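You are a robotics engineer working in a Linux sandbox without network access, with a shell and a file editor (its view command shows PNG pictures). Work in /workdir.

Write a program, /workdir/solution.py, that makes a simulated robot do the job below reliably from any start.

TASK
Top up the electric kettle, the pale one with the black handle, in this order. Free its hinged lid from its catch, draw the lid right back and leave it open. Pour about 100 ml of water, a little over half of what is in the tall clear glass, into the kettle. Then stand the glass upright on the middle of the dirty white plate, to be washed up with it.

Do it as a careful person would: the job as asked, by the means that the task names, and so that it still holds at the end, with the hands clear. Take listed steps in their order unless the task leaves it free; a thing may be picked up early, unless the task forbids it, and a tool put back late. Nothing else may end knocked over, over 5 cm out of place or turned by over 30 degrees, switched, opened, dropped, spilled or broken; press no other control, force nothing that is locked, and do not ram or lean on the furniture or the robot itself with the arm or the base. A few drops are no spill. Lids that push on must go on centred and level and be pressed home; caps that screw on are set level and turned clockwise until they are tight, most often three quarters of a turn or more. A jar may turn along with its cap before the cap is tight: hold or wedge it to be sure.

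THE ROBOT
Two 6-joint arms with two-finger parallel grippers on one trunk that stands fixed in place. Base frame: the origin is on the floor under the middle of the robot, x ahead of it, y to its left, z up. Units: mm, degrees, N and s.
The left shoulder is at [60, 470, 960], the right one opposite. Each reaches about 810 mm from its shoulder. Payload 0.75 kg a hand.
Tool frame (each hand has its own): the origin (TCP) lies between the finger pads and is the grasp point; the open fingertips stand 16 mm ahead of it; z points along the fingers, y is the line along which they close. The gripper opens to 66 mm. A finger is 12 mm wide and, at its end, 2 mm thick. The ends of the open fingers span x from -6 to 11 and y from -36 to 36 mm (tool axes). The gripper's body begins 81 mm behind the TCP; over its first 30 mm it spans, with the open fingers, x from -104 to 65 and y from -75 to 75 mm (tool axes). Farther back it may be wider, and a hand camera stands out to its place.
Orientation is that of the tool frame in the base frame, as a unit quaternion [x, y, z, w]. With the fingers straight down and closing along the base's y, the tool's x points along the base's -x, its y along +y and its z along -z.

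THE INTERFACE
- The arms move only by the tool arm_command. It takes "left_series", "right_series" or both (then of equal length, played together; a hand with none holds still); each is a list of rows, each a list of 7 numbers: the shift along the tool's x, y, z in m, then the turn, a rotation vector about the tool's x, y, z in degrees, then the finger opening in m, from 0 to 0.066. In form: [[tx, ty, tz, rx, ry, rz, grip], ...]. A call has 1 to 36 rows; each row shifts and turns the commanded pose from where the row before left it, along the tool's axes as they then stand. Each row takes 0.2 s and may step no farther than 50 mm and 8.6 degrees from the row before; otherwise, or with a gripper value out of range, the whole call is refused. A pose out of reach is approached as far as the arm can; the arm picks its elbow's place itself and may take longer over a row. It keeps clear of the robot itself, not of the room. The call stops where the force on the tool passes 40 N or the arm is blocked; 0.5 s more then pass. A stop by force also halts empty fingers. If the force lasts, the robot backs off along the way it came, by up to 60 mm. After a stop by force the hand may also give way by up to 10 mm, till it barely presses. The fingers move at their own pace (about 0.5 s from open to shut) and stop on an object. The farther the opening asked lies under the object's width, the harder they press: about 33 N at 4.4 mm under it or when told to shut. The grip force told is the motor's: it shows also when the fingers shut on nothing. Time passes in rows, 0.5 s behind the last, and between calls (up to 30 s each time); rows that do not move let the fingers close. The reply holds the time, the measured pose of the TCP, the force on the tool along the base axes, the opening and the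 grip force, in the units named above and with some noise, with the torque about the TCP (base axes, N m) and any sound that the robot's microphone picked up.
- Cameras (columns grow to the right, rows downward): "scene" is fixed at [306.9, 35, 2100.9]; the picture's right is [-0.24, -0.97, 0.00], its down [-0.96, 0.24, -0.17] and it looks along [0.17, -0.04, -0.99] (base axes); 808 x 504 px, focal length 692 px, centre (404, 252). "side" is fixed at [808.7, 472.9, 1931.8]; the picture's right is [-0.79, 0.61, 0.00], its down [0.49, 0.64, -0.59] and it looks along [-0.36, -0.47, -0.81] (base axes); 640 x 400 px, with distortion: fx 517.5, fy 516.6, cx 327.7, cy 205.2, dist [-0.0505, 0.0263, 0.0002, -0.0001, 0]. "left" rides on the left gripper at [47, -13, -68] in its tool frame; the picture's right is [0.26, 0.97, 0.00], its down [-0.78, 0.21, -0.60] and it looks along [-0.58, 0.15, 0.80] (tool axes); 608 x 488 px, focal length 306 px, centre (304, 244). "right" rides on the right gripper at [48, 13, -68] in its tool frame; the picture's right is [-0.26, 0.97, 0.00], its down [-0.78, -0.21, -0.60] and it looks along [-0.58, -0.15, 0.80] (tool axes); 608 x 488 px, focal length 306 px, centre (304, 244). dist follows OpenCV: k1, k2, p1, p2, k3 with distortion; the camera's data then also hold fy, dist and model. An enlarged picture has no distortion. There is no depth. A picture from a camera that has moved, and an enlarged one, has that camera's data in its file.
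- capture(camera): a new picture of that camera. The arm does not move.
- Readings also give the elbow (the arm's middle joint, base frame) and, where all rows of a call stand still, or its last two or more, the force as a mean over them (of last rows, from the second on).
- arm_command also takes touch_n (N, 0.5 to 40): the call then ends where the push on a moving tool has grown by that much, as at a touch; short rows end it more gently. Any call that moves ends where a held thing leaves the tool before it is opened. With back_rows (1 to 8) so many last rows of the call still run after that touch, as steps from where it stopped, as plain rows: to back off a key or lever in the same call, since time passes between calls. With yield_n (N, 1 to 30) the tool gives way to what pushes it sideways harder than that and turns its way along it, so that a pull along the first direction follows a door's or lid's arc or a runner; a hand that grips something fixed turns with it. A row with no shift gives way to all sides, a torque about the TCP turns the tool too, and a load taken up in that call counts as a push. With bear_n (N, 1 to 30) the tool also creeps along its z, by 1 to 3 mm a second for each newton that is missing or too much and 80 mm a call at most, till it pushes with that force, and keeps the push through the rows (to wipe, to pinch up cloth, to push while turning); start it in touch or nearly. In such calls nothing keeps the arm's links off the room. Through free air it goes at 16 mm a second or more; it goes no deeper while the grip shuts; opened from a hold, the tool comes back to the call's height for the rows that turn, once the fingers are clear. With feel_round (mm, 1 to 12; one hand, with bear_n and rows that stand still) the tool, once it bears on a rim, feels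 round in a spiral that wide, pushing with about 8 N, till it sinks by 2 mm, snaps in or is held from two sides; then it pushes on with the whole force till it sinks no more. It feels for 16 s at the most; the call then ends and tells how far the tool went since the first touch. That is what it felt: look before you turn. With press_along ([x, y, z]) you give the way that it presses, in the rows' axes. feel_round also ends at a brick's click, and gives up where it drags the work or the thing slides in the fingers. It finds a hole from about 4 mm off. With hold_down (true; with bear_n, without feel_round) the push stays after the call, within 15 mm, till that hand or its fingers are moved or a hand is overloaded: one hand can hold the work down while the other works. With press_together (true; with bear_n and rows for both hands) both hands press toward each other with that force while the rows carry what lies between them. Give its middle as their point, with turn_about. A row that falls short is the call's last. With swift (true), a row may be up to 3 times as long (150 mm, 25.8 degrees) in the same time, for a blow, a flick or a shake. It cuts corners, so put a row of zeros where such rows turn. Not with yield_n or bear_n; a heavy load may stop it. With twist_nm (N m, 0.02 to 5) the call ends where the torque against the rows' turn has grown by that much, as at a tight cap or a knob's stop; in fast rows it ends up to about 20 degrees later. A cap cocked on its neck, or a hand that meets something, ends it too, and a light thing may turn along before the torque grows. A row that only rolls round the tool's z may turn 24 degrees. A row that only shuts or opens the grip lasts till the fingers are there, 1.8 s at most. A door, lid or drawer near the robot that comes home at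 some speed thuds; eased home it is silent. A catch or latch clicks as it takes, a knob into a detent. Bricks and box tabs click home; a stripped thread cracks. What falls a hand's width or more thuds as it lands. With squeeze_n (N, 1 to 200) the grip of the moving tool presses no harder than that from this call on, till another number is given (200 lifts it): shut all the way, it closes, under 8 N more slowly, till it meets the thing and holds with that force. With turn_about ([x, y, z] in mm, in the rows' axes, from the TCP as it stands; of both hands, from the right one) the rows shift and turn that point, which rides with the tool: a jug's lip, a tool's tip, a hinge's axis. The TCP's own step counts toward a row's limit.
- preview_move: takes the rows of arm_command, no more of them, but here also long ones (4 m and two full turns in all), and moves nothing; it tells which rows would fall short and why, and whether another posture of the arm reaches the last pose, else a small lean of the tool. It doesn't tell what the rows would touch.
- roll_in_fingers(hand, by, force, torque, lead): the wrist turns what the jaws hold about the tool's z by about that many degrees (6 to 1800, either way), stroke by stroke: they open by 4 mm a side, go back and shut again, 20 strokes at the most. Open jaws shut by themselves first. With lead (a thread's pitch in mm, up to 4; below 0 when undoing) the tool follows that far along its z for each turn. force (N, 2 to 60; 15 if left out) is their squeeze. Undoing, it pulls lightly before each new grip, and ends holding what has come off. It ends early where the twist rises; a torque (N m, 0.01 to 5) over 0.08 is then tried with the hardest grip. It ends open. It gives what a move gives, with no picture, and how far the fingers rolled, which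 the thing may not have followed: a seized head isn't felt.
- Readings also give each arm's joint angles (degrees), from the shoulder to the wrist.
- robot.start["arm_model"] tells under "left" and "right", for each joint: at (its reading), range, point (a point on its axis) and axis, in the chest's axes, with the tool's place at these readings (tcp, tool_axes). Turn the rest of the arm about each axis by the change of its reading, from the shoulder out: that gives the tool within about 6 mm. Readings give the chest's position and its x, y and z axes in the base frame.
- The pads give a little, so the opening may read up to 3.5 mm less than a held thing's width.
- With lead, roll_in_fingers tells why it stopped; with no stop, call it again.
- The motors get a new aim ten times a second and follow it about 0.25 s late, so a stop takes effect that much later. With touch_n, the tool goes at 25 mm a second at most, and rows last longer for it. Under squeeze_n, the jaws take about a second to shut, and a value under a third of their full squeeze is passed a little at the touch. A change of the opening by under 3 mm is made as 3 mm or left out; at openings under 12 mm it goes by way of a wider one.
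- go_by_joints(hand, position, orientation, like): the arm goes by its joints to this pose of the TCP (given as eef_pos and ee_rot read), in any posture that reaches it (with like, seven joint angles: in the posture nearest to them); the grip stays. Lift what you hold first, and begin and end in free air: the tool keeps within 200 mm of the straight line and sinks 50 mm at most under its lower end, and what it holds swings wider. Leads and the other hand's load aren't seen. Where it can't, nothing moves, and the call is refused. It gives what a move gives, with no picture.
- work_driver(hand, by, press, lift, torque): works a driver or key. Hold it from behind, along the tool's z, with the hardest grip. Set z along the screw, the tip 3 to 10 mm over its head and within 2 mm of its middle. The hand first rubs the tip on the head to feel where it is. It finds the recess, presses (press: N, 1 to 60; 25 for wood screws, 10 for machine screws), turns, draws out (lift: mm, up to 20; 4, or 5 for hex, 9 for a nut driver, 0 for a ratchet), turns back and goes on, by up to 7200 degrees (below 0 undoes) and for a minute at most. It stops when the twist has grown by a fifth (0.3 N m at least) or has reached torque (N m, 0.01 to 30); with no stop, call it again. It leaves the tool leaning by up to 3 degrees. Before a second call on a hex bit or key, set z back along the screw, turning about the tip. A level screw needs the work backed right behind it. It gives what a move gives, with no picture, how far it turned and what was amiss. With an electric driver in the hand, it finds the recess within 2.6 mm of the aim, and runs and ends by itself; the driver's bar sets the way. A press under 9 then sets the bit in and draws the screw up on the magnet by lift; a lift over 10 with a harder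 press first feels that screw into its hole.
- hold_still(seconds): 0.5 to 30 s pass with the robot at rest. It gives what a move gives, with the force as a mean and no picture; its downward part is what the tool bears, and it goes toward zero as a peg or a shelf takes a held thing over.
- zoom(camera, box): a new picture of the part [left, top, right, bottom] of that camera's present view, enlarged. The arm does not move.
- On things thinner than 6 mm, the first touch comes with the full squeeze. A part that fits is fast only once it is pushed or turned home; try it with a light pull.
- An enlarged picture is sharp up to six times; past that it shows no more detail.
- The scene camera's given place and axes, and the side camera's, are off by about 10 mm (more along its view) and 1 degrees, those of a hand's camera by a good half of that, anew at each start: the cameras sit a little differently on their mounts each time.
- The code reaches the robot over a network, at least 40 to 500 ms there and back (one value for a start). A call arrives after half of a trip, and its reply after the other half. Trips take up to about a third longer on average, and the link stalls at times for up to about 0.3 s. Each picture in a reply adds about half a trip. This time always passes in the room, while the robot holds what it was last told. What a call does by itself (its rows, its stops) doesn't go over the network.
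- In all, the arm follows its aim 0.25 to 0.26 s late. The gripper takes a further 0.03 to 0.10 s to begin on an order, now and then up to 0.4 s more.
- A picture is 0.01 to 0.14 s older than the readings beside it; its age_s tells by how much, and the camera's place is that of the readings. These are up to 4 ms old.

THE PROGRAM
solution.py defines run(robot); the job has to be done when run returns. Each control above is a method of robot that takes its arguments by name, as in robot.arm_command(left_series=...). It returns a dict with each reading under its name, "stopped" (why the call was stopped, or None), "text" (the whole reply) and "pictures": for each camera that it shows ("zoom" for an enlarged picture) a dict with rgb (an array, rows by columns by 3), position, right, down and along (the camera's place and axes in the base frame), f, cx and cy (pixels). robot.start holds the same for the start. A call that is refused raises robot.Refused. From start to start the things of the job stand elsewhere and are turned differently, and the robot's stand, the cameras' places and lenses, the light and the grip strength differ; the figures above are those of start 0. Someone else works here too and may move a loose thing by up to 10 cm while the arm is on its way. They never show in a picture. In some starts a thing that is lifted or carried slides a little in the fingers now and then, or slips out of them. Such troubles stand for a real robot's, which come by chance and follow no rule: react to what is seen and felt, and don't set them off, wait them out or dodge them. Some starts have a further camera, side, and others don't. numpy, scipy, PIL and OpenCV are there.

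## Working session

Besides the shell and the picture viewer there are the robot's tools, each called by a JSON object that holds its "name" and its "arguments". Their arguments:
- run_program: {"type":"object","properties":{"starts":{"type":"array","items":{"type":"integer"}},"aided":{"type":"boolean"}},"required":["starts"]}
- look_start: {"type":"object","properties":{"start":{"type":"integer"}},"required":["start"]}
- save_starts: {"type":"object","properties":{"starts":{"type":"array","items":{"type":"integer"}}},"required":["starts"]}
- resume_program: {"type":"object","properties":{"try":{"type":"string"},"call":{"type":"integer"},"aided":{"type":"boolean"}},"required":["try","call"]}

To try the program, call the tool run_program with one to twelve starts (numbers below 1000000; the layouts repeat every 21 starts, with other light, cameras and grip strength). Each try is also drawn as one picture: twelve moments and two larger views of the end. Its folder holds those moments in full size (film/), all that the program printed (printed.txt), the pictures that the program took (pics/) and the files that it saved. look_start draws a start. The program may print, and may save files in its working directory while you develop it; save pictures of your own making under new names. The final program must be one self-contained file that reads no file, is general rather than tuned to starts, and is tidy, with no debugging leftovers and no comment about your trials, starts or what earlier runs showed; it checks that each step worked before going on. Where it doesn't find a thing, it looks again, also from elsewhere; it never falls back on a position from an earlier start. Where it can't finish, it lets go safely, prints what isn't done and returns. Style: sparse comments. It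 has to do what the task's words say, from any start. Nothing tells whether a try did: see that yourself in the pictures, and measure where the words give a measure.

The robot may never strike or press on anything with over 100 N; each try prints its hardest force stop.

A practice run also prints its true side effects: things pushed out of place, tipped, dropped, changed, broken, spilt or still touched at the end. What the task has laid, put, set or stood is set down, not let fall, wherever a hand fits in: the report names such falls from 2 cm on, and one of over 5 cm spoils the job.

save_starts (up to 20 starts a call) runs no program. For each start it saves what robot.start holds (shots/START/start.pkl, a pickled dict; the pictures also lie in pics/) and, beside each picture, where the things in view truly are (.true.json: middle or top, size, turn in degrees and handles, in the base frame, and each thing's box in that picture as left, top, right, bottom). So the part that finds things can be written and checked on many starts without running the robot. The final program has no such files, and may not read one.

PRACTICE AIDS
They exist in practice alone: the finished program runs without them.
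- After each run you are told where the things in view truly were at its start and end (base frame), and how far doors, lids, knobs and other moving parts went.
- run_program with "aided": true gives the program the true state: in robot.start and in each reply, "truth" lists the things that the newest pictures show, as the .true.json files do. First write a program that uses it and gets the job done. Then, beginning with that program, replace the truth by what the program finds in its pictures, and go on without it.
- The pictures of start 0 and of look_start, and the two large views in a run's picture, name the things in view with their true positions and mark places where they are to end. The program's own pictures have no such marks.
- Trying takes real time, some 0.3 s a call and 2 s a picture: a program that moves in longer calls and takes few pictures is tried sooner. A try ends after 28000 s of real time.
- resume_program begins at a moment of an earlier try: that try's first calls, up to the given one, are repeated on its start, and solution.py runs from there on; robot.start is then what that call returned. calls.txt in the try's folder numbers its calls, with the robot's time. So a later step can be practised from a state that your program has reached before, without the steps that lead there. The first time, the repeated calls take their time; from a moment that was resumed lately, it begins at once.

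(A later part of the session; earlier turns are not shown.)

```bash
cd /workdir; grep -n "^class \|^def " src/*.py; wc -l src/*.py; cat dev/build.sh; cat src/a_base.py
```

```text
src/a_base.py:20:class Trouble(Exception):
src/a_base.py:24:def unit(v):
src/a_base.py:28:def xyz(x, y, z):
src/a_base.py:32:def spin(degrees):
src/a_base.py:36:def turn_of(R):
src/a_base.py:40:def rz(degrees):
src/a_base.py:45:def ry(degrees):
src/a_base.py:50:def aim(yaw, pitch, roll=0.0):
src/a_base.py:55:def bearing(v):
src/a_base.py:59:def apart(a, b):
src/a_base.py:76:def kettle_radius(z):
src/a_base.py:80:def glass_radius(z):
src/a_base.py:84:def water_ml(level=GLASS_TOP, tilt=0.0):
src/a_base.py:92:def tilt_keeping(ml):
src/a_base.py:97:def swing(points, angle):
src/b_see.py:6:class View:
src/b_see.py:54:def sample(image, uv, border=cv2.BORDER_REPLICATE):
src/b_see.py:59:def steps(a, b, strokes):
src/b_see.py:63:def ring(r, z, strokes, half=np.pi):
src/b_see.py:68:def flanks(eye, radius, low, high, strokes):
src/b_see.py:77:def facing(eye, strokes, rise=0.115):
src/b_see.py:82:def gather(eye, *parts):
src/b_see.py:88:def glass_outline(eye, x):
src/b_see.py:94:def plate_outline(eye, x):
src/b_see.py:98:def body_outline(eye, x):
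src/b_see.py:103:def spouted(strokes):
src/b_see.py:108:def past_body(eye, strokes):
src/b_see.py:114:def kettle_outline(eye, x):
src/b_see.py:135:def kettle_colours(view, x, sigma):
src/b_see.py:144:def plate_colours(view, x, sigma):
src/b_see.py:150:def drawn(view, outline, x):
src/b_see.py:159:def matcher(view, outline, colours=None):
src/b_see.py:167:def sharpness(view, outline, pose):
src/b_see.py:176:def peaks(score, x, sigma, count, gap):
src/b_see.py:186:def climb(score, seeds, spread, sigmas, count=160):
src/b_see.py:207:def spots(centre, reach, step):
src/b_see.py:215:def find_plate(view, near, reach, rise):
src/b_see.py:220:def find_body(view, near, reach):
src/b_see.py:225:def fit_kettle(view, near, rise, yaws=(0,), lids=None):
src/b_see.py:234:def find_glass(view, near, reach, free):
src/b_see.py:243:def fit_held_glass(view, near):
src/b_see.py:259:def level_outline(eye, x):
src/b_see.py:264:def level_scores(view, glass):
src/b_see.py:272:def nominal_mount(side):
src/b_see.py:278:def finger_points(points, opening):
src/b_see.py:283:def finger_edges(opening):
src/b_see.py:292:def fit_mount(views, side):
src/b_see.py:312:def thin_lines(view):
src/b_see.py:325:def fit_tiles(view):
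src/c_arm.py:3:def cylinder_gap(p, radius, top):
src/c_arm.py:8:def rod_gap(p, a, b, radius):
src/c_arm.py:13:def lid_gap(p, angle):
src/c_arm.py:21:class Room:
src/c_arm.py:79:class Arm:
src/d_job.py:3:def placed(arm, kettle, path):
src/d_job.py:11:def knob_path(yaw, pitch, slip):
src/d_job.py:21:def hook_path(yaw, pitch, roll):
src/d_job.py:34:def lid_plans(arms, kettle):
src/d_job.py:67:def holding(arm, load, foot, swerve, back=0.0):
src/d_job.py:76:def grasp_swerve(arm, foot, load=GRIP_LOAD):
src/d_job.py:89:class Pour:
src/d_job.py:109:def pour_plans(arm, kettle, load):
src/d_job.py:128:def carry_path(arm, goal):
src/dbg.py:7:def _keep(view, name, pose):
src/dbg.py:11:def _log(*a):
src/dbg.py:14:def sharpness(view, outline, pose):
src/dbg.py:31:def level_scores(view, glass):
src/dbg.py:34:def _wrap(cls, name, show=None):
src/dbg.py:52:def _n2(self, reply):
src/dbg.py:57:def _l2(self, **k):
src/dbg.py:60:class _Spy:
src/dbg.py:76:def _s2(self, poses, **o):
src/dbg.py:87:def run(robot):
src/e_run.py:5:class Job:
src/e_run.py:396:def run(robot):
  103 src/a_base.py
  370 src/b_see.py
  335 src/c_arm.py
  157 src/d_job.py
   90 src/dbg.py
  401 src/e_run.py
 1456 total
cd /workdir/src; cat a_base.py b_see.py c_arm.py d_job.py e_run.py > /workdir/dev/sol.py
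if [ "$1" = final ]; then cp /workdir/dev/sol.py /workdir/solution.py; else cat /workdir/dev/sol.py dbg.py $1 > /workdir/solution.py; fi
python3 -m py_compile /workdir/solution.py
"""Top up the kettle: open its lid, pour in 100 ml from the glass, stand the glass on the plate.

Units are mm and degrees. A thing's pose is a row: place of its foot (3), rotation vector (3)
and, for the kettle, the angle of its lid. A tool pose is (TCP, axes) as the motors read them.
"""
import itertools

import cv2
import numpy as np
from scipy import ndimage as ndi
from scipy.spatial.transform import Rotation as Rot

COUNTER = 910.0
WIDE = 66.0
POUR_ML = 100.0
UP = np.array([0.0, 0.0, 1.0])
RNG = np.random.default_rng(0)


class Trouble(Exception):
    """A step did not work."""


def unit(v):
    return v / np.maximum(np.linalg.norm(v, axis=-1, keepdims=True), 1e-9)


def xyz(x, y, z):
    return np.stack(np.broadcast_arrays(x, y, z), -1).astype(float)


def spin(degrees):
    return Rot.from_rotvec(np.array(degrees, float), degrees=True).as_matrix()


def turn_of(R):
    return Rot.from_matrix(R).as_rotvec(degrees=True)


def rz(degrees):
    c, s = np.cos(np.radians(degrees)), np.sin(np.radians(degrees))
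    return np.array([[c, -s, 0], [s, c, 0], [0, 0, 1]])


def ry(degrees):
    c, s = np.cos(np.radians(degrees)), np.sin(np.radians(degrees))
    return np.array([[c, 0, s], [0, 1, 0], [-s, 0, c]])


def aim(yaw, pitch, roll=0.0):
    """Tool axes with the fingers toward yaw and pitched down; unrolled, the camera is underneath."""
    return rz(yaw) @ ry(90 + pitch) @ rz(roll)


def bearing(v):
    return np.degrees(np.arctan2(v[1], v[0]))


def apart(a, b):
    return float(np.hypot(a[0] - b[0], a[1] - b[1]))


# ---------------------------------------------------------------- shapes of the things

# Kettle: x toward the handle, z up from the foot.
RIM = 196.0
LID_OPEN = 82.0
HINGE = np.array([58.5, 0, 199])
KNOB = np.array([-15.5, 0, 222.2])
HANDLE = xyz([64, 85, 100, 121, 123, 125, 101, 80], 0, [178, 178, 178, 164, 110, 65, 46, 40])
GLASS_TOP, GLASS_FLOOR = 150.0, 13.0
GRIP_HEIGHT, GRIP_PITCH = 68.0, 28.0
PLATE_FLOOR = 6.0


def kettle_radius(z):
    return 79 - 0.1145 * (z - 20)


def glass_radius(z):
    return 30 + 0.01 * z


def water_ml(level=GLASS_TOP, tilt=0.0):
    """What the glass holds up to a level, or at most at a tilt."""
    z = np.linspace(GLASS_FLOOR, level, 200)
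    r = glass_radius(z) - 2.5
    c = ((r[-1] - (GLASS_TOP - z) / np.tan(np.radians(max(tilt, 1e-3)))) / r).clip(-1, 1) if tilt else -1
    return float(np.mean(r ** 2 * (np.arccos(c) - c * np.sqrt(1 - c * c))) * (level - GLASS_FLOOR) / 1000)


def tilt_keeping(ml):
    tilts = np.arange(90, 20, -0.5)
    return float(np.interp(ml, [water_ml(tilt=t) for t in tilts], tilts))


def swing(points, angle):
    """Points (1 or M, ..., 3) of the shut lid, with the lid opened by each of M angles."""
    a = np.radians(angle).reshape((-1,) + (1,) * (points.ndim - 2))
    u, v, w = np.moveaxis(points - HINGE, -1, 0)
    return HINGE + xyz(u * np.cos(a) + w * np.sin(a), v, w * np.cos(a) - u * np.sin(a))
```

```bash
cd /workdir; cat src/c_arm.py
```

```text
# ---------------------------------------------------------------- room to move

def cylinder_gap(p, radius, top):
    side, above = np.hypot(p[..., 0], p[..., 1]) - radius, p[..., 2] - top
    return np.hypot(side.clip(0), above.clip(0)) + np.maximum(side, above).clip(None, 0)


def rod_gap(p, a, b, radius):
    t = (((p - a) @ (b - a)) / ((b - a) @ (b - a))).clip(0, 1)
    return np.linalg.norm(p - a - t[..., None] * (b - a), axis=-1) - radius


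def lid_gap(p, angle):
    p = swing(p, -np.asarray(angle, float))
    r = np.hypot(p[..., 0], p[..., 1])
    out = np.maximum(r - 58, -43 - p[..., 0])
    off = np.maximum(p[..., 2] - 209 + 7 * (r.clip(0, 58) / 58) ** 2, RIM - p[..., 2])
    return np.hypot(out.clip(0), off.clip(0)) + np.maximum(out, off).clip(None, 0)


class Room:
    """What is known of the things, and how far points are from them."""

    def __init__(self):
        self.kettle = self.glass = self.plate = self.wall = None
        self.held = False

    def in_kettle(self, points):
        return (points - self.kettle[:3]) @ rz(self.kettle[5])

    def kettle_gap(self, points, lid=None):
        p = self.in_kettle(points)
        lid = [self.kettle[6]] if lid is None else lid
        switch = rz(-62)[:, 0]
        rods = [(HANDLE[0], HANDLE[2], 12), (HANDLE[2], HANDLE[3], 12), (HANDLE[3], HANDLE[5], 12),
                (HANDLE[5], HANDLE[7], 16), (xyz(-52, 0, 165), xyz(-64, 0, 184), 15),
                (80 * switch + 22 * UP, 108 * switch + 22 * UP, 17)]
        gaps = [cylinder_gap(p, kettle_radius(p[..., 2].clip(0, RIM)), RIM), lid_gap(p, lid)]
        return np.min(gaps + [rod_gap(p, *rod) for rod in rods], 0)

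    def gap(self, points, skip=(), lid=None):
        """Distance of points (M, N, 3) from all that must not be touched."""
        x, y, z = np.moveaxis(points, -1, 0)
        gaps = [650 - y]
        if 'counter' not in skip:
            gaps.append(z - COUNTER)
        if self.wall:
            gaps += [np.maximum(self.wall - 300 - x, z - 1150), np.maximum(self.wall - 370 - x, 1390 - z)]
        if self.kettle is not None and 'kettle' not in skip:
            gaps.append(self.kettle_gap(points, lid))
            if lid is None:
                knob = swing(KNOB[None, None], [self.kettle[6]])
                gaps.append(np.linalg.norm(self.in_kettle(points) - knob, axis=-1) - 13)
        if self.plate is not None and 'plate' not in skip:
            gaps.append(cylinder_gap(points - self.plate[:3], 135, 25))
        if not self.held and 'glass' not in skip:
            if self.glass is None:
                gaps.append(np.maximum(250 - x, z - COUNTER - GLASS_TOP))
            else:
                gaps.append(cylinder_gap(points - self.glass[:3], 32, GLASS_TOP))
        return np.min(gaps, 0)


# ---------------------------------------------------------------- arms

UPPER_ARM, FOREARM, HAND, KINK = 305.9, 300.0, 200.0, 11.3
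JOINT_MIN = np.array([-120, -95, 34, -165, -98, -168])
JOINT_MAX = np.array([120, 66, 168, 165, 119, 168])
PARKED = np.array([0, -56, 116, 0, 52, 0.0])
HAND_BALLS = np.array(
    [(x, y, -87, 17) for x in (-12, 6) for y in range(-60, 61, 24)]
    + [(48, 8, -76, 21), (48, -8, -76, 21), (38, 0, -102, 22), (-85, 0, -113, 35), (-50, 0, -118, 20)]
    + [(0, 0, z, 42) for z in (-125, -150, -175, -200)], float)
FINGER = [(x, y, z) for z, xs, ys in ((16, (-1.6, 8.6), (0, 2)), (6, (-5, 11), (1, 6)), (-6, (-9, 14), (2, 11)),
                                      (-22, (-15, 18), (4, 18)), (-40, (-21, 23), (5, 25)), (-58, (-27, 27), (5, 28)))
          for x in xs for y in ys]


class Arm:
    def __init__(self, robot, name, room):
        self.robot, self.name, self.room = robot, name, room
        self.side = 1 if name == 'left' else -1
        self.shoulder = np.array([60, 470 * self.side, 960.0])
        self.signs = np.array([-self.side, 1, 1, -self.side, 1, -self.side])
        self.mount = nominal_mount(self.side)
        self.fix = np.eye(3)    # the tool's true axes in those that are read
        self.load = None        # the held glass's foot and axis in the true tool frame
        self.grip = WIDE
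        self.calibrated = False
        self.lead = np.zeros(3)     # how far the big joints are sent on against their friction
        self.note(robot.start)
        self.rest()

    def note(self, reply):
        self.p = np.array(reply[self.name + '_eef_pos'], float)
        self.R = Rot.from_quat(reply[self.name + '_ee_rot']).as_matrix()
        self.q = np.delete(reply[self.name + '_joint angles'], 2) * self.signs
        self.opening = reply[self.name + '_opening']
        if reply['stopped']:
            self.rest()
            raise Trouble(f"the {self.name} arm was stopped: {reply['stopped']}")
        if self.load is not None and self.opening < 48:
            self.load, self.room.held = None, False
            raise Trouble('the glass has left the fingers')

    def rest(self):
        self.goal = self.sent = (self.p, self.R)
        self.posture = self.q

    def links(self, q):
        R = rz(q[0])
        elbow = self.shoulder + R @ ry(q[1] + KINK)[:, 2] * UPPER_ARM
        R = R @ ry(q[1] + q[2])
        wrist = elbow + R[:, 2] * FOREARM
        R = R @ rz(q[3]) @ ry(q[4]) @ rz(q[5])
        return wrist + R[:, 2] * HAND, R, elbow, wrist

    def solve(self, p, R, near):
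        """The posture for a pose that is nearest to a given one, within the arm's limits or not."""
        w = p - R[:, 2] * HAND - self.shoulder
        bend = np.arccos(((w @ w - UPPER_ARM ** 2 - FOREARM ** 2) / (2 * UPPER_ARM * FOREARM)).clip(-1, 1))
        lean = np.arctan2(np.hypot(w[0], w[1]), w[2])
        lean -= np.arctan2(FOREARM * np.sin(bend), UPPER_ARM + FOREARM * np.cos(bend))
        lean, bend = np.degrees([lean, bend])
        M = (rz(bearing(w)) @ ry(lean + bend)).T @ R
        q4 = bearing(M[:, 2]) if np.hypot(M[0, 2], M[1, 2]) > 0.01 else near[3]
        q4 = near[3] + (q4 - near[3] + 90) % 180 - 90
        M = rz(q4).T @ M
        return np.array([bearing(w), lean - KINK, bend + KINK, q4, bearing(M[[2, 0], 2]), bearing(M[1, [1, 0]])])

    def joints(self, p, R, near):
        q = self.solve(p, R, near)
        return q if (q > JOINT_MIN).all() and (q < JOINT_MAX).all() else None

    def trace(self, poses, near=PARKED):
        """Postures along a path of poses; None if it is out of reach or the wrist would whip round."""
        out = []
        for p, R in poses:
            q = self.joints(p, R, near)
            if q is None or (out and np.abs(q - near).max() > 32):
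                return None
            out.append(q)
            near = q
        return np.array(out)

    def stretch(self, postures):
        """A cost for working near the end of the reach."""
        return ((62 - postures[:, 2].min()).clip(0) / 10) ** 2

    def glass_points(self):
        foot, axis = self.load
        t = np.linspace(0, 2 * np.pi, 10, endpoint=False)[:, None]
        side = unit(np.cross(axis, UP))
        hoop = 32 * (side * np.cos(t) + np.cross(axis, side) * np.sin(t))
        return np.concatenate([foot + h * axis + hoop for h in np.linspace(0, GLASS_TOP, 9)])

    def room_left(self, postures, skip=(), lid=None, opening=None, fingers=True):
        """The least gap to the room at each posture."""
        p, R, elbow, wrist = (np.array(a) for a in zip(*map(self.links, postures)))
        balls = HAND_BALLS
        if fingers:
            tips = np.concatenate(finger_points(FINGER, self.opening if opening is None else opening))
            balls = np.r_[balls, np.c_[tips, np.ones(len(tips))]]
        if self.load is not None and 'load' not in skip:
            skin = self.glass_points()
            balls = np.r_[balls, np.c_[skin, np.ones(len(skin))]]
        hand = p[:, None] + balls[:, :3] @ (R @ self.fix).transpose(0, 2, 1)
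        forearm = elbow[:, None] + (wrist - elbow)[:, None] * np.linspace(0, 0.85, 6)[:, None]
        radii = np.r_[balls[:, 3], np.full(6, 44)]
        return (self.room.gap(np.concatenate([hand, forearm], 1), skip, lid) - radii).min(1)

    def give(self, q):
        """By how much weight and friction hold the three big joints off their aims."""
        reach, laden = apart(self.links(q)[3], self.shoulder) / 1000, self.load is not None
        return (np.array([0, 0.1 - 3.9 * reach - 0.55 * laden, -0.28 - 0.37 * laden]),
                np.array([0.12, 0.42 + 1.45 * reach, 0.43]))

    def order(self, q):
        """The pose to ask for so that the arm comes to a posture."""
        weight, friction = self.give(q)
        turn, self.posture = (q - self.posture)[:3], q
        want = (self.lead + 12 * turn).clip(np.minimum(self.lead, -friction), np.maximum(self.lead, friction))
        self.lead = want + (want.clip(-friction, friction) - want) * (np.abs(turn) / 6).clip(0, 1)
        return self.links(q + np.pad(weight + self.lead, (0, 3)))[:2]

    def send(self, poses, **options):
        rows = []
        for self.goal in poses:
            (p0, R0), self.sent = self.sent, self.order(self.solve(*self.goal, self.posture))
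            shift, turn = self.sent[0] - p0, turn_of(R0.T @ self.sent[1])
            n = 1 + int(max(np.linalg.norm(shift) / 48, np.linalg.norm(turn) / 8.4))
            rows += [np.r_[shift @ R0 @ spin(turn * i / n) / n / 1000, turn / n, self.grip / 1000].tolist() for i in range(n)]
        for i in range(0, len(rows), 36):
            self.note(self.robot.arm_command(**{self.name + '_series': rows[i:i + 36]}, **options))

    def follow(self, poses, mm=20.0, degrees=5.0):
        """Move through poses, easing in and out, by about mm and degrees a row at most."""
        poses = [self.goal] + list(poses)
        legs = [(a, b[0] - a[0], turn_of(a[1].T @ b[1])) for a, b in zip(poses, poses[1:])]
        size = np.array([max(np.linalg.norm(d) / mm, np.linalg.norm(r) / degrees, 1e-6) for _, d, r in legs])
        pace = np.ones(int(np.ceil(size.sum())) + 2)
        pace[[0, -1]] = 0.35
        ends, rows = np.cumsum(size), []
        for s in np.cumsum(pace) / pace.sum() * ends[-1]:
            i = min(np.searchsorted(ends, s), len(legs) - 1)
            (p, R), d, r = legs[i]
            part = 1 - (ends[i] - s) / size[i]
            rows.append((p + d * part, R @ spin(r * part)))
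        self.send(rows)

    def settle(self, within=3.0):
        """In free air, make up for what is left of the joints' give."""
        for _ in range(4):
            off = np.linalg.norm(self.goal[0] - self.p)
            if off > 25:
                raise Trouble(f'the {self.name} hand is not where it was sent')
            if off < within:
                return
            miss = (self.solve(self.goal[0], self.R, self.q) - self.solve(self.p, self.R, self.q))[:3]
            miss *= np.abs(miss) > [0.08, 0.2, 0.2]
            friction = self.give(self.q)[1]
            back = (miss != 0) & (self.lead * np.sign(miss) < 0.3 * friction)
            self.lead = np.where(back, 0.5 * friction * np.sign(miss), self.lead + 0.6 * miss)
            self.send([self.goal])

    def set_grip(self, opening, **options):
        self.grip = opening
        self.send([self.goal] * 3, **options)

    def route(self, goal):
        """Postures to pass on a free way to a goal."""
        start = self.q
        ends = self.room_left([start, goal])

        def free(way):
            marks = [start] + way + [goal]
            qs = np.concatenate([np.linspace(a, b, 2 + int(np.abs(b - a).max() / 3)) for a, b in zip(marks, marks[1:])])
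            tcp = np.array([self.links(q)[0] for q in qs])
            need = np.min([end - 3 + 0.2 * np.linalg.norm(tcp - at, axis=1) for end, at in zip(ends, tcp[[0, -1]])], 0)
            return (self.room_left(qs) > np.minimum(need, 35)).all()

        def drawn_back(q, lift):
            return (q - lift * np.array([0, 1, -0.3, 0, 0, 0])).clip(JOINT_MIN, JOINT_MAX)

        ways = [[]] + [way for lift in (10, 20, 35) for way in (
            [drawn_back(start, lift)], [drawn_back(goal, lift)], [drawn_back(start, lift), drawn_back(goal, lift)])]
        ways += [[np.r_[start[0], PARKED[1:]], np.r_[goal[0], PARKED[1:]]]]
        ways += [[(q + RNG.normal(0, 14, 6)).clip(JOINT_MIN, JOINT_MAX) for q in (drawn_back(start, 15), drawn_back(goal, 15))]
                 for _ in range(150)]
        for way in ways:
            if free(way):
                return way + [goal]
        raise Trouble(f'the {self.name} arm has no free way')

    def travel(self, goal, way=None):
        """Take the empty hand to a posture."""
        if np.abs(goal - self.posture).max() < 1.5:
            return
        for q in way or self.route(goal):
            self.go_by_joints(q)

    def go_by_joints(self, q):
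        before = self.posture, self.lead
        p, R = self.order(q)
        try:
            reply = self.robot.go_by_joints(hand=self.name, position=p.tolist(), like=np.insert(q * self.signs, 2, 0).tolist(),
                                            orientation=Rot.from_matrix(R).as_quat().tolist())
        except self.robot.Refused:
            self.posture, self.lead = before
            if np.abs(q - self.q).max() < 15:
                return self.follow([self.links(q)[:2]])
            self.go_by_joints((q + self.q) / 2)
            return self.go_by_joints(q)
        self.goal, self.sent = self.links(q)[:2], (p, R)
        self.note(reply)

    def capture(self):
        self.send([self.goal])
        return View(self.robot.capture(camera=self.name)['pictures'][self.name])

    def look(self, at_load=False):
        """A picture from the hand, with the camera's true place and axes, and what blocks its view marked."""
        view = self.capture()
        self.place(view)
        cover = [(-4, -1.5, 18), (11, -1.5, 18), (11, 4, 18), (-4, 4, 18), (-27, 5, -50), (-27, 33, -50),
                 (21, 2, -25), (19, 23, -25), (22, 5, -45), (22, 33, -45)]
        for finger in finger_points(cover, self.opening):
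            view.hide(self.p + finger @ (self.R @ self.fix).T)
        past_fingers = view.clear.copy()
        if self.load is not None:
            view.hide(self.p + self.glass_points() @ (self.R @ self.fix).T)
        tiles = fit_tiles(view)
        view.true = (tiles is not None and abs(tiles[1] - (self.room.wall or tiles[1])) < 30
                     and np.linalg.norm(turn_of(tiles[0])) < (2.5 if self.calibrated else 11))
        if view.true:
            self.fix = self.R.T @ tiles[0] @ self.R @ self.fix
            self.place(view)
            self.room.wall = self.room.wall or tiles[1]
        if at_load:
            view.clear = past_fingers
        return view

    def place(self, view):
        R = self.R @ self.fix
        view.eye, view.axes = self.p + R @ self.mount[0], R @ self.mount[1]

    def calibrate(self):
        """Find the camera's mount and the tool's true axes, facing the bright wall."""
        views, best = [], 0
        for yaw, opening in ((0, 30), (0, WIDE), (-12 * self.side, WIDE), (10 * self.side, WIDE)):
            self.travel(PARKED + [yaw, 0, 0, 0, 0, 0])
            self.set_grip(opening)
            views.append((self.capture(), self.opening))
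            if len(views) > 1:
                self.mount, best = fit_mount(views, self.side)
                self.calibrated = self.look().true and best > 0.42
                if self.calibrated:
                    return
        if best < 0.3:
            raise Trouble(f'the {self.name} camera does not show the fingers')

    def upright(self, p, axis, swerve=0.0):
        """The pose at p that sets an axis of the tool upright, the fingers swerving from straight out."""
        a = self.fix @ axis
        return p, aim(bearing(p - self.shoulder) + swerve, np.degrees(np.arcsin(-a[2])), bearing([-a[0], a[1]]))

    def viewpoints(self, target, distance, dip):
        """Free postures, best first, whose camera has a clear view down at a target, below the fingertips."""
        for farther, steeper, swerve in itertools.product((1, 0.8, 1.25, 1.6, 0.65), (0, 12, -10), (0, -20, 20, -40, 40)):
            R = aim(bearing(target - self.shoulder) + swerve, dip + steeper + 16)
            eye = target - aim(bearing(target - self.shoulder) + swerve, dip + steeper)[:, 2] * distance * farther
            q = self.joints(eye - R @ (self.mount[0] * [1, 0, 1]), R, PARKED)
            if q is not None and q[2] > 45 and self.room_left([q])[0] > 28 and self.room.in_sight(eye, target):
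                yield q
```

```bash
cd /workdir; cat src/e_run.py
```

```text
# ---------------------------------------------------------------- the job

class Job:
    def __init__(self, robot):
        self.robot, self.room = robot, Room()
        self.left, self.right = self.arms = [Arm(robot, name, self.room) for name in ('left', 'right')]
        self.shifts = {}                        # by thing: where a hand sees it, less where the scene camera does
        self.first_level = 0 * LEVELS           # scores for the water's level before any is poured
        self.kept_ml = None                     # in the glass, once some is poured

    def other(self, arm):
        return self.right if arm is self.left else self.left

    # ---- looking

    def overhead(self, point=None, half=None):
        """The scene camera's picture, or an enlarged part of it round a point."""
        whole = View(self.robot.capture(camera='scene')['pictures']['scene'])
        if point is None:
            return whole
        size = np.array(whole.rgb.shape[1::-1])
        span = np.minimum(size / size[1] * half * whole.f / np.linalg.norm(point - whole.eye), size / 2)
        middle = whole.project(point).clip(span, size - span)
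        box = [int(v) for v in (*(middle - span), *(middle + span))]
        return View(self.robot.zoom(camera='scene', box=box)['pictures']['zoom'])

    def shift(self, name, size):
        return np.pad(self.shifts.get(name, next(iter(self.shifts.values()), np.zeros(3))), (0, size - 3))

    def kettle_from_above(self):
        """The kettle's pose by the scene camera, or None."""
        near, value = find_body(self.overhead(), np.array([500, 0, COUNTER, 0, 0, 0, 0]), 520)
        if value < 0.72:
            return None
        view = self.overhead(near[:3] + 130 * UP, 170)
        pose = fit_kettle(view, near, 6, range(0, 360, 5), [0, LID_OPEN])
        pose[:3] += (pose[:3] + 170 * UP - view.eye) * (COUNTER - pose[2]) / (pose[2] + 170 - view.eye[2])
        return pose + self.shift('kettle', 7)

    def plate_from_above(self):
        pose, value = find_plate(self.overhead(), np.array([500, 0, COUNTER, 0, 0, 0]), 560, 0)
        return pose + self.shift('plate', 6) if value > 0.8 else None

    def views_round(self, arm, foot, height, distance, dip):
        """Pictures of a place from a few viewpoints, and then of the places round it; each with its place."""
        if foot is None:
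            foot = np.array([500, 150 * arm.side, COUNTER])
        for dx, dy in ((0, 0), (110, 0), (-110, 0), (0, -150), (0, 150), (0, -300), (0, 300)):
            place = foot[:3] + [dx, dy, 0]
            for q in itertools.islice(arm.viewpoints(place + height * UP, distance, dip), 0, 1 if dx or dy else 9, 4):
                try:
                    way = arm.route(q)
                except Trouble:
                    continue
                arm.travel(q, way)
                yield arm.look(), place

    def learn_shift(self, name, above, pose):
        if above is not None and apart(above, pose) < (30 if self.shifts else 70):
            self.shifts[name] = self.shift(name, 3) + pose[:3] - above[:3]

    def kettle_in(self, view, place, reach):
        """Take the kettle's pose from a hand's picture, if that shows it plainly."""
        known = self.room.kettle
        body, _ = find_body(view, np.r_[place[:3], 0, 0, 0, 0], reach)
        for yaws in ([] if known is None else [known[5] + np.arange(-12, 13, 6)]) + [range(0, 360, 6)]:
            pose = fit_kettle(view, body, 4, yaws, [0, 40, LID_OPEN])
            if sharpness(view, kettle_outline, pose) > 0.16:
                self.room.kettle = pose
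                return True
        return False

    def see_kettle(self, arm):
        above = self.kettle_from_above()
        if above is not None:
            self.room.kettle = above
        for view, place in self.views_round(arm, self.room.kettle, 150, 270, 32):
            if self.kettle_in(view, place, 130):
                return self.learn_shift('kettle', above, self.room.kettle)
        raise Trouble('the kettle is not found')

    def see_plate(self):
        above = self.plate_from_above()
        if above is not None:
            self.room.plate = above
        for view, place in self.views_round(self.right, self.room.plate, 0, 380, 50):
            pose, _ = find_plate(view, np.r_[place, 0, 0, 0], 130, 4)
            if sharpness(view, plate_outline, pose) > 0.25:
                self.room.plate = pose
                return self.learn_shift('plate', above, pose)
        raise Trouble('the plate is not found')

    def could_stand(self, feet):
        return self.room.kettle_gap((feet + 20 * UP)[None])[0] > 12

    def see_glass(self, arm):
        room = self.room
        last = room.glass
        if last is None:
            last = (room.plate[:3] + room.kettle[:3]) / 2 + 28 * unit(room.kettle[:3] - room.plate[:3])
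        for view, place in self.views_round(arm, last, 70, 280, 33):
            pose = find_glass(view, np.r_[place, 0, 0, 0], 150, self.could_stand)
            room.glass = pose if sharpness(view, glass_outline, pose) > 0.17 else None
            if room.glass is not None:
                return
        raise Trouble('the glass is not found')

    def park(self, arm):
        arm.travel(PARKED)

    def survey(self):
        for arm in self.arms:
            arm.calibrate()
        self.room.kettle = self.kettle_from_above()
        if self.room.kettle is None:
            self.see_kettle(self.left)
            self.park(self.left)
        self.see_plate()
        self.see_glass(self.right)
        self.park(self.right)

    # ---- the lid

    def open_lid(self):
        room, arm = self.room, self.left
        self.park(self.right)
        for attempt in range(5):
            self.see_kettle(arm)
            if room.kettle[6] > LID_OPEN - 10:
                return
            plans = lid_plans(self.arms, room.kettle)
            if not plans or attempt == 4:
                break
            _, mover, pinch, parts = plans[attempt % len(plans)]
            if mover is not arm:
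                self.park(arm)
                arm = mover
            self.swing_lid(arm, pinch, *parts)
        raise Trouble('the lid could not be opened')

    def swing_lid(self, arm, pinch, way_in, arc, way_out):
        room = self.room

        def follow(path, *pace):
            arm.follow(placed(arm, room.kettle, path), *pace)

        arm.travel(arm.trace(placed(arm, room.kettle, way_in + arc))[0])
        for station in way_in[:2]:
            follow([station])
            view = arm.look()
            pose = fit_kettle(view, room.kettle, 3)
            if sharpness(view, kettle_outline, pose) < 0.1 or apart(pose, room.kettle) > 20:
                return
            room.kettle = pose
        follow(way_in[1:2])
        arm.settle()
        follow(way_in[2:] + arc[:1], 8)
        if pinch:
            arm.settle()
            arm.set_grip(0, squeeze_n=18)
            arm.send([arm.goal] * 4)
            if not 17 < arm.opening < 30:
                arm.set_grip(WIDE, squeeze_n=200)
                return follow(way_in[::-1])
        follow(arc[1:], 5, 3.5)
        room.kettle[6] = LID_OPEN
        if pinch:
            arm.set_grip(50, squeeze_n=200)
        follow(way_out, 12)
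        arm.set_grip(WIDE)

    # ---- the glass

    def see_load(self, arm):
        """Look how the glass sits in the fingers; gives the scores for the water's level."""
        view = arm.look(at_load=True)
        R = arm.R @ arm.fix
        axis = R @ arm.load[1]
        lean = unit(np.cross(UP, axis)) * np.degrees(np.arccos(axis[2].clip(-1, 1)))
        pose = fit_held_glass(view, np.r_[arm.p + R @ arm.load[0], lean])
        if sharpness(view, glass_outline, pose) < 0.05:
            return 0 * LEVELS
        arm.load = R.T @ (pose[:3] - arm.p), R.T @ spin(pose[3:]) @ UP
        scores = level_scores(view, pose)
        if self.kept_ml is None:
            self.first_level += scores
        return scores

    def take(self, arm):
        """Get the glass into a hand; where that can't reach it, the other stands it nearer first."""
        other = self.other(arm)
        if arm.load is not None:
            return
        if other.load is None and self.room.glass is not None and grasp_swerve(arm, self.room.glass[:3]) is not None:
            self.park(other)
            if self.pick_up(arm):
                return
        if other.load is None:
            self.park(arm)
            self.pick_up(other)
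        if other.load is not None:
            self.set_down(other, self.handover_spot())
        self.park(other)
        if not self.pick_up(arm):
            raise Trouble(f'the {arm.name} hand cannot get at the glass')

    def pick_up(self, arm):
        for attempt in range(4):
            self.see_glass(arm)
            way = grasp_swerve(arm, self.room.glass[:3])
            if way is None:
                return False
            if self.grasp(arm, way[1]):
                return True
        raise Trouble('the glass could not be taken')

    def grasp(self, arm, swerve):
        room = self.room

        def station(back, up=0):
            return holding(arm, GRIP_LOAD, room.glass[:3] + UP * up, swerve, back)

        arm.travel(arm.solve(*station(115, 20), PARKED))
        for back, up, reach in ((115, 20, 21), (66, 4, 6), (40, 0, 3)):
            arm.follow([station(back, up)])
            view = arm.look()
            pose = find_glass(view, room.glass, reach, self.could_stand)
            if sharpness(view, glass_outline, pose) < 0.12:
                arm.follow([station(115, 20)])
                return False
            room.glass = pose
        arm.follow([station(36)])
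        arm.settle(2)
        arm.follow([station(0)], 8)
        arm.set_grip(0)
        if arm.opening < 50:
            arm.set_grip(WIDE)
            arm.follow([station(115, 20)], 12)
            return False
        arm.load, room.held = GRIP_LOAD, True
        self.see_load(arm)
        arm.follow([station(0, 50)], 10)
        self.see_load(arm)
        return True

    def carry(self, arm, goal):
        arm.follow(carry_path(arm, goal), 22, 4)

    def handover_spot(self):
        """A free place on the counter where both hands can get at the glass."""
        room = self.room
        front = min(room.glass[0], room.plate[0] - 30)
        feet = [np.array([x, y, room.glass[2]]) for x in front + np.arange(0, 175, 25) for y in np.arange(-200, 200, 20)]
        ways = []
        for foot in [room.glass[:3]] + feet:
            gap = room.gap((foot + 20 * UP)[None, None], ('glass', 'counter'))[0, 0] - 32
            both = [grasp_swerve(arm, foot) for arm in self.arms] if gap > 20 and foot[0] < room.plate[0] + 140 else [None]
            if None not in both:
                ways.append((both[0][0] + both[1][0] + max(0, 70 - gap) / 15 + apart(foot, room.glass) / 150, foot))
        if not ways:
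            raise Trouble('there is no place to hand the glass over')
        return min(ways, key=lambda way: way[0])[1]

    def set_down(self, arm, foot, again=None):
        """Stand the glass on a foot; again gives that place anew, once the glass is over it."""
        room = self.room

        def station(up, back=0):
            return holding(arm, load, foot + UP * up, way[1], back)

        for attempt in range(3):
            load, way = arm.load, grasp_swerve(arm, foot, arm.load)
            if way is None:
                raise Trouble(f'the {arm.name} hand cannot stand the glass there')
            self.carry(arm, station(50))
            before, foot = foot, again() if again else foot
            if apart(before, foot) < 10:
                break
        self.see_load(arm)
        load = arm.load
        arm.follow([station(16)], 10)
        arm.settle()
        for down in (6, 11, 16, 21):
            arm.follow([station(-down)], 3)
            short = arm.p[2] - arm.goal[0][2]
            if short > 4:
                break
        foot = foot + UP * (short - down)
        arm.load, room.held, room.glass = None, False, np.r_[foot, 0, 0, 0]
        arm.set_grip(WIDE)
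        arm.follow([station(0, 45)], 8)
        arm.follow([station(20, 115)])

    # ---- pouring

    def pourer(self):
        """The arm that is to pour."""
        costs = [(plans[0][0] + penalty, arm.name, arm) for arm, penalty in ((self.right, 0), (self.left, 3))
                 for plans in [pour_plans(arm, self.room.kettle, GRIP_LOAD)] if plans]
        if not costs:
            raise Trouble('no hand can pour into the kettle')
        return min(costs)[2]

    def best_pour(self, arm):
        plans = pour_plans(arm, self.room.kettle, arm.load)
        if not plans:
            raise Trouble(f'the {arm.name} hand cannot pour')
        return plans[0][1]

    def line_up(self, arm):
        """Look at the kettle past the glass, and bring that beside it; gives the way to pour."""
        room = self.room
        for back, up in ((140, 100), (100, 110), (170, 70), (60, 120), (120, 60)):
            p, R = self.best_pour(arm).pose(room.kettle, arm.load, 0)
            try:
                way = carry_path(arm, (p - back * unit(R[:, 2] * [1, 1, 0]) + up * UP, R))
            except Trouble:
                continue
            arm.follow(way, 22, 4)
            self.see_load(arm)
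            before = room.kettle
            if not self.kettle_in(arm.look(), before, 110):
                above = self.kettle_from_above()
                room.kettle = before if above is None or apart(above, before) < 25 else above
                continue
            if room.kettle[6] < LID_OPEN - 12:
                raise Trouble('the lid has fallen shut')
            pour = self.best_pour(arm)
            self.carry(arm, pour.pose(room.kettle, arm.load, 0))
            arm.settle()
            return pour
        raise Trouble('the kettle is not seen past the glass')

    def pour(self, arm, pour, keep_ml):
        """Tip the glass till it keeps that much; gives what it should keep by the tilt reached."""
        def true_tilt():
            arm.look()
            return np.degrees(np.arccos((arm.R @ arm.fix @ arm.load[1])[2]))

        kettle, target = self.room.kettle, tilt_keeping(keep_ml)
        brim = tilt_keeping(self.kept_ml) - 7
        arm.follow(pour.path(kettle, arm.load, 0, brim), 15, 4)
        arm.settle()
        tilt = target - 2 + (brim - true_tilt()).clip(-3, 3)
        arm.follow(pour.path(kettle, arm.load, brim, tilt), 5, 0.7)
        for _ in range(3):
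            reached = true_tilt()
            if target - reached < 0.3:
                break
            arm.follow(pour.path(kettle, arm.load, tilt, tilt + min(target - reached, 3)), 5, 0.5)
            tilt += min(target - reached, 3)
        arm.send([arm.goal] * 15)
        reached = true_tilt()
        self.kept_ml = min(self.kept_ml, water_ml(tilt=reached))
        arm.follow(pour.path(kettle, arm.load, tilt, brim), 10, 2.5)
        arm.send([arm.goal] * 5)
        arm.follow(pour.path(kettle, arm.load, brim, 0), 15, 4)
        print('target', round(target, 1), 'reached', round(reached, 1), 'model', round(self.kept_ml))

    def top_up(self):
        arm = next((arm for arm in self.arms if arm.load is not None), None) or self.pourer()
        self.take(arm)
        pour = self.line_up(arm)
        self.see_load(arm)
        full_ml = water_ml(LEVELS[self.first_level.argmax()])
        self.kept_ml = self.kept_ml or full_ml
        self.pour(arm, pour, full_ml - POUR_ML)
        arm.send([arm.goal] * 8)
        print(arm.name, 'full', round(full_ml), 'seen after', round(water_ml(LEVELS[self.see_load(arm).argmax()])))

    # ---- the plate

    def plate_middle(self):
        above = self.plate_from_above()
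        if above is not None:
            self.room.plate = above
        return self.room.plate[:3] + PLATE_FLOOR * UP

    def stand_glass(self):
        self.take(self.right)
        self.set_down(self.right, self.plate_middle(), self.plate_middle)
        self.park(self.right)

    def recover(self):
        pass

    def work(self):
        self.survey()
        self.open_lid()
        self.top_up()
        self.stand_glass()


def run(robot):
    job = Job(robot)
    try:
        job.work()
    except Trouble as trouble:
        print('Not done:', trouble)
```

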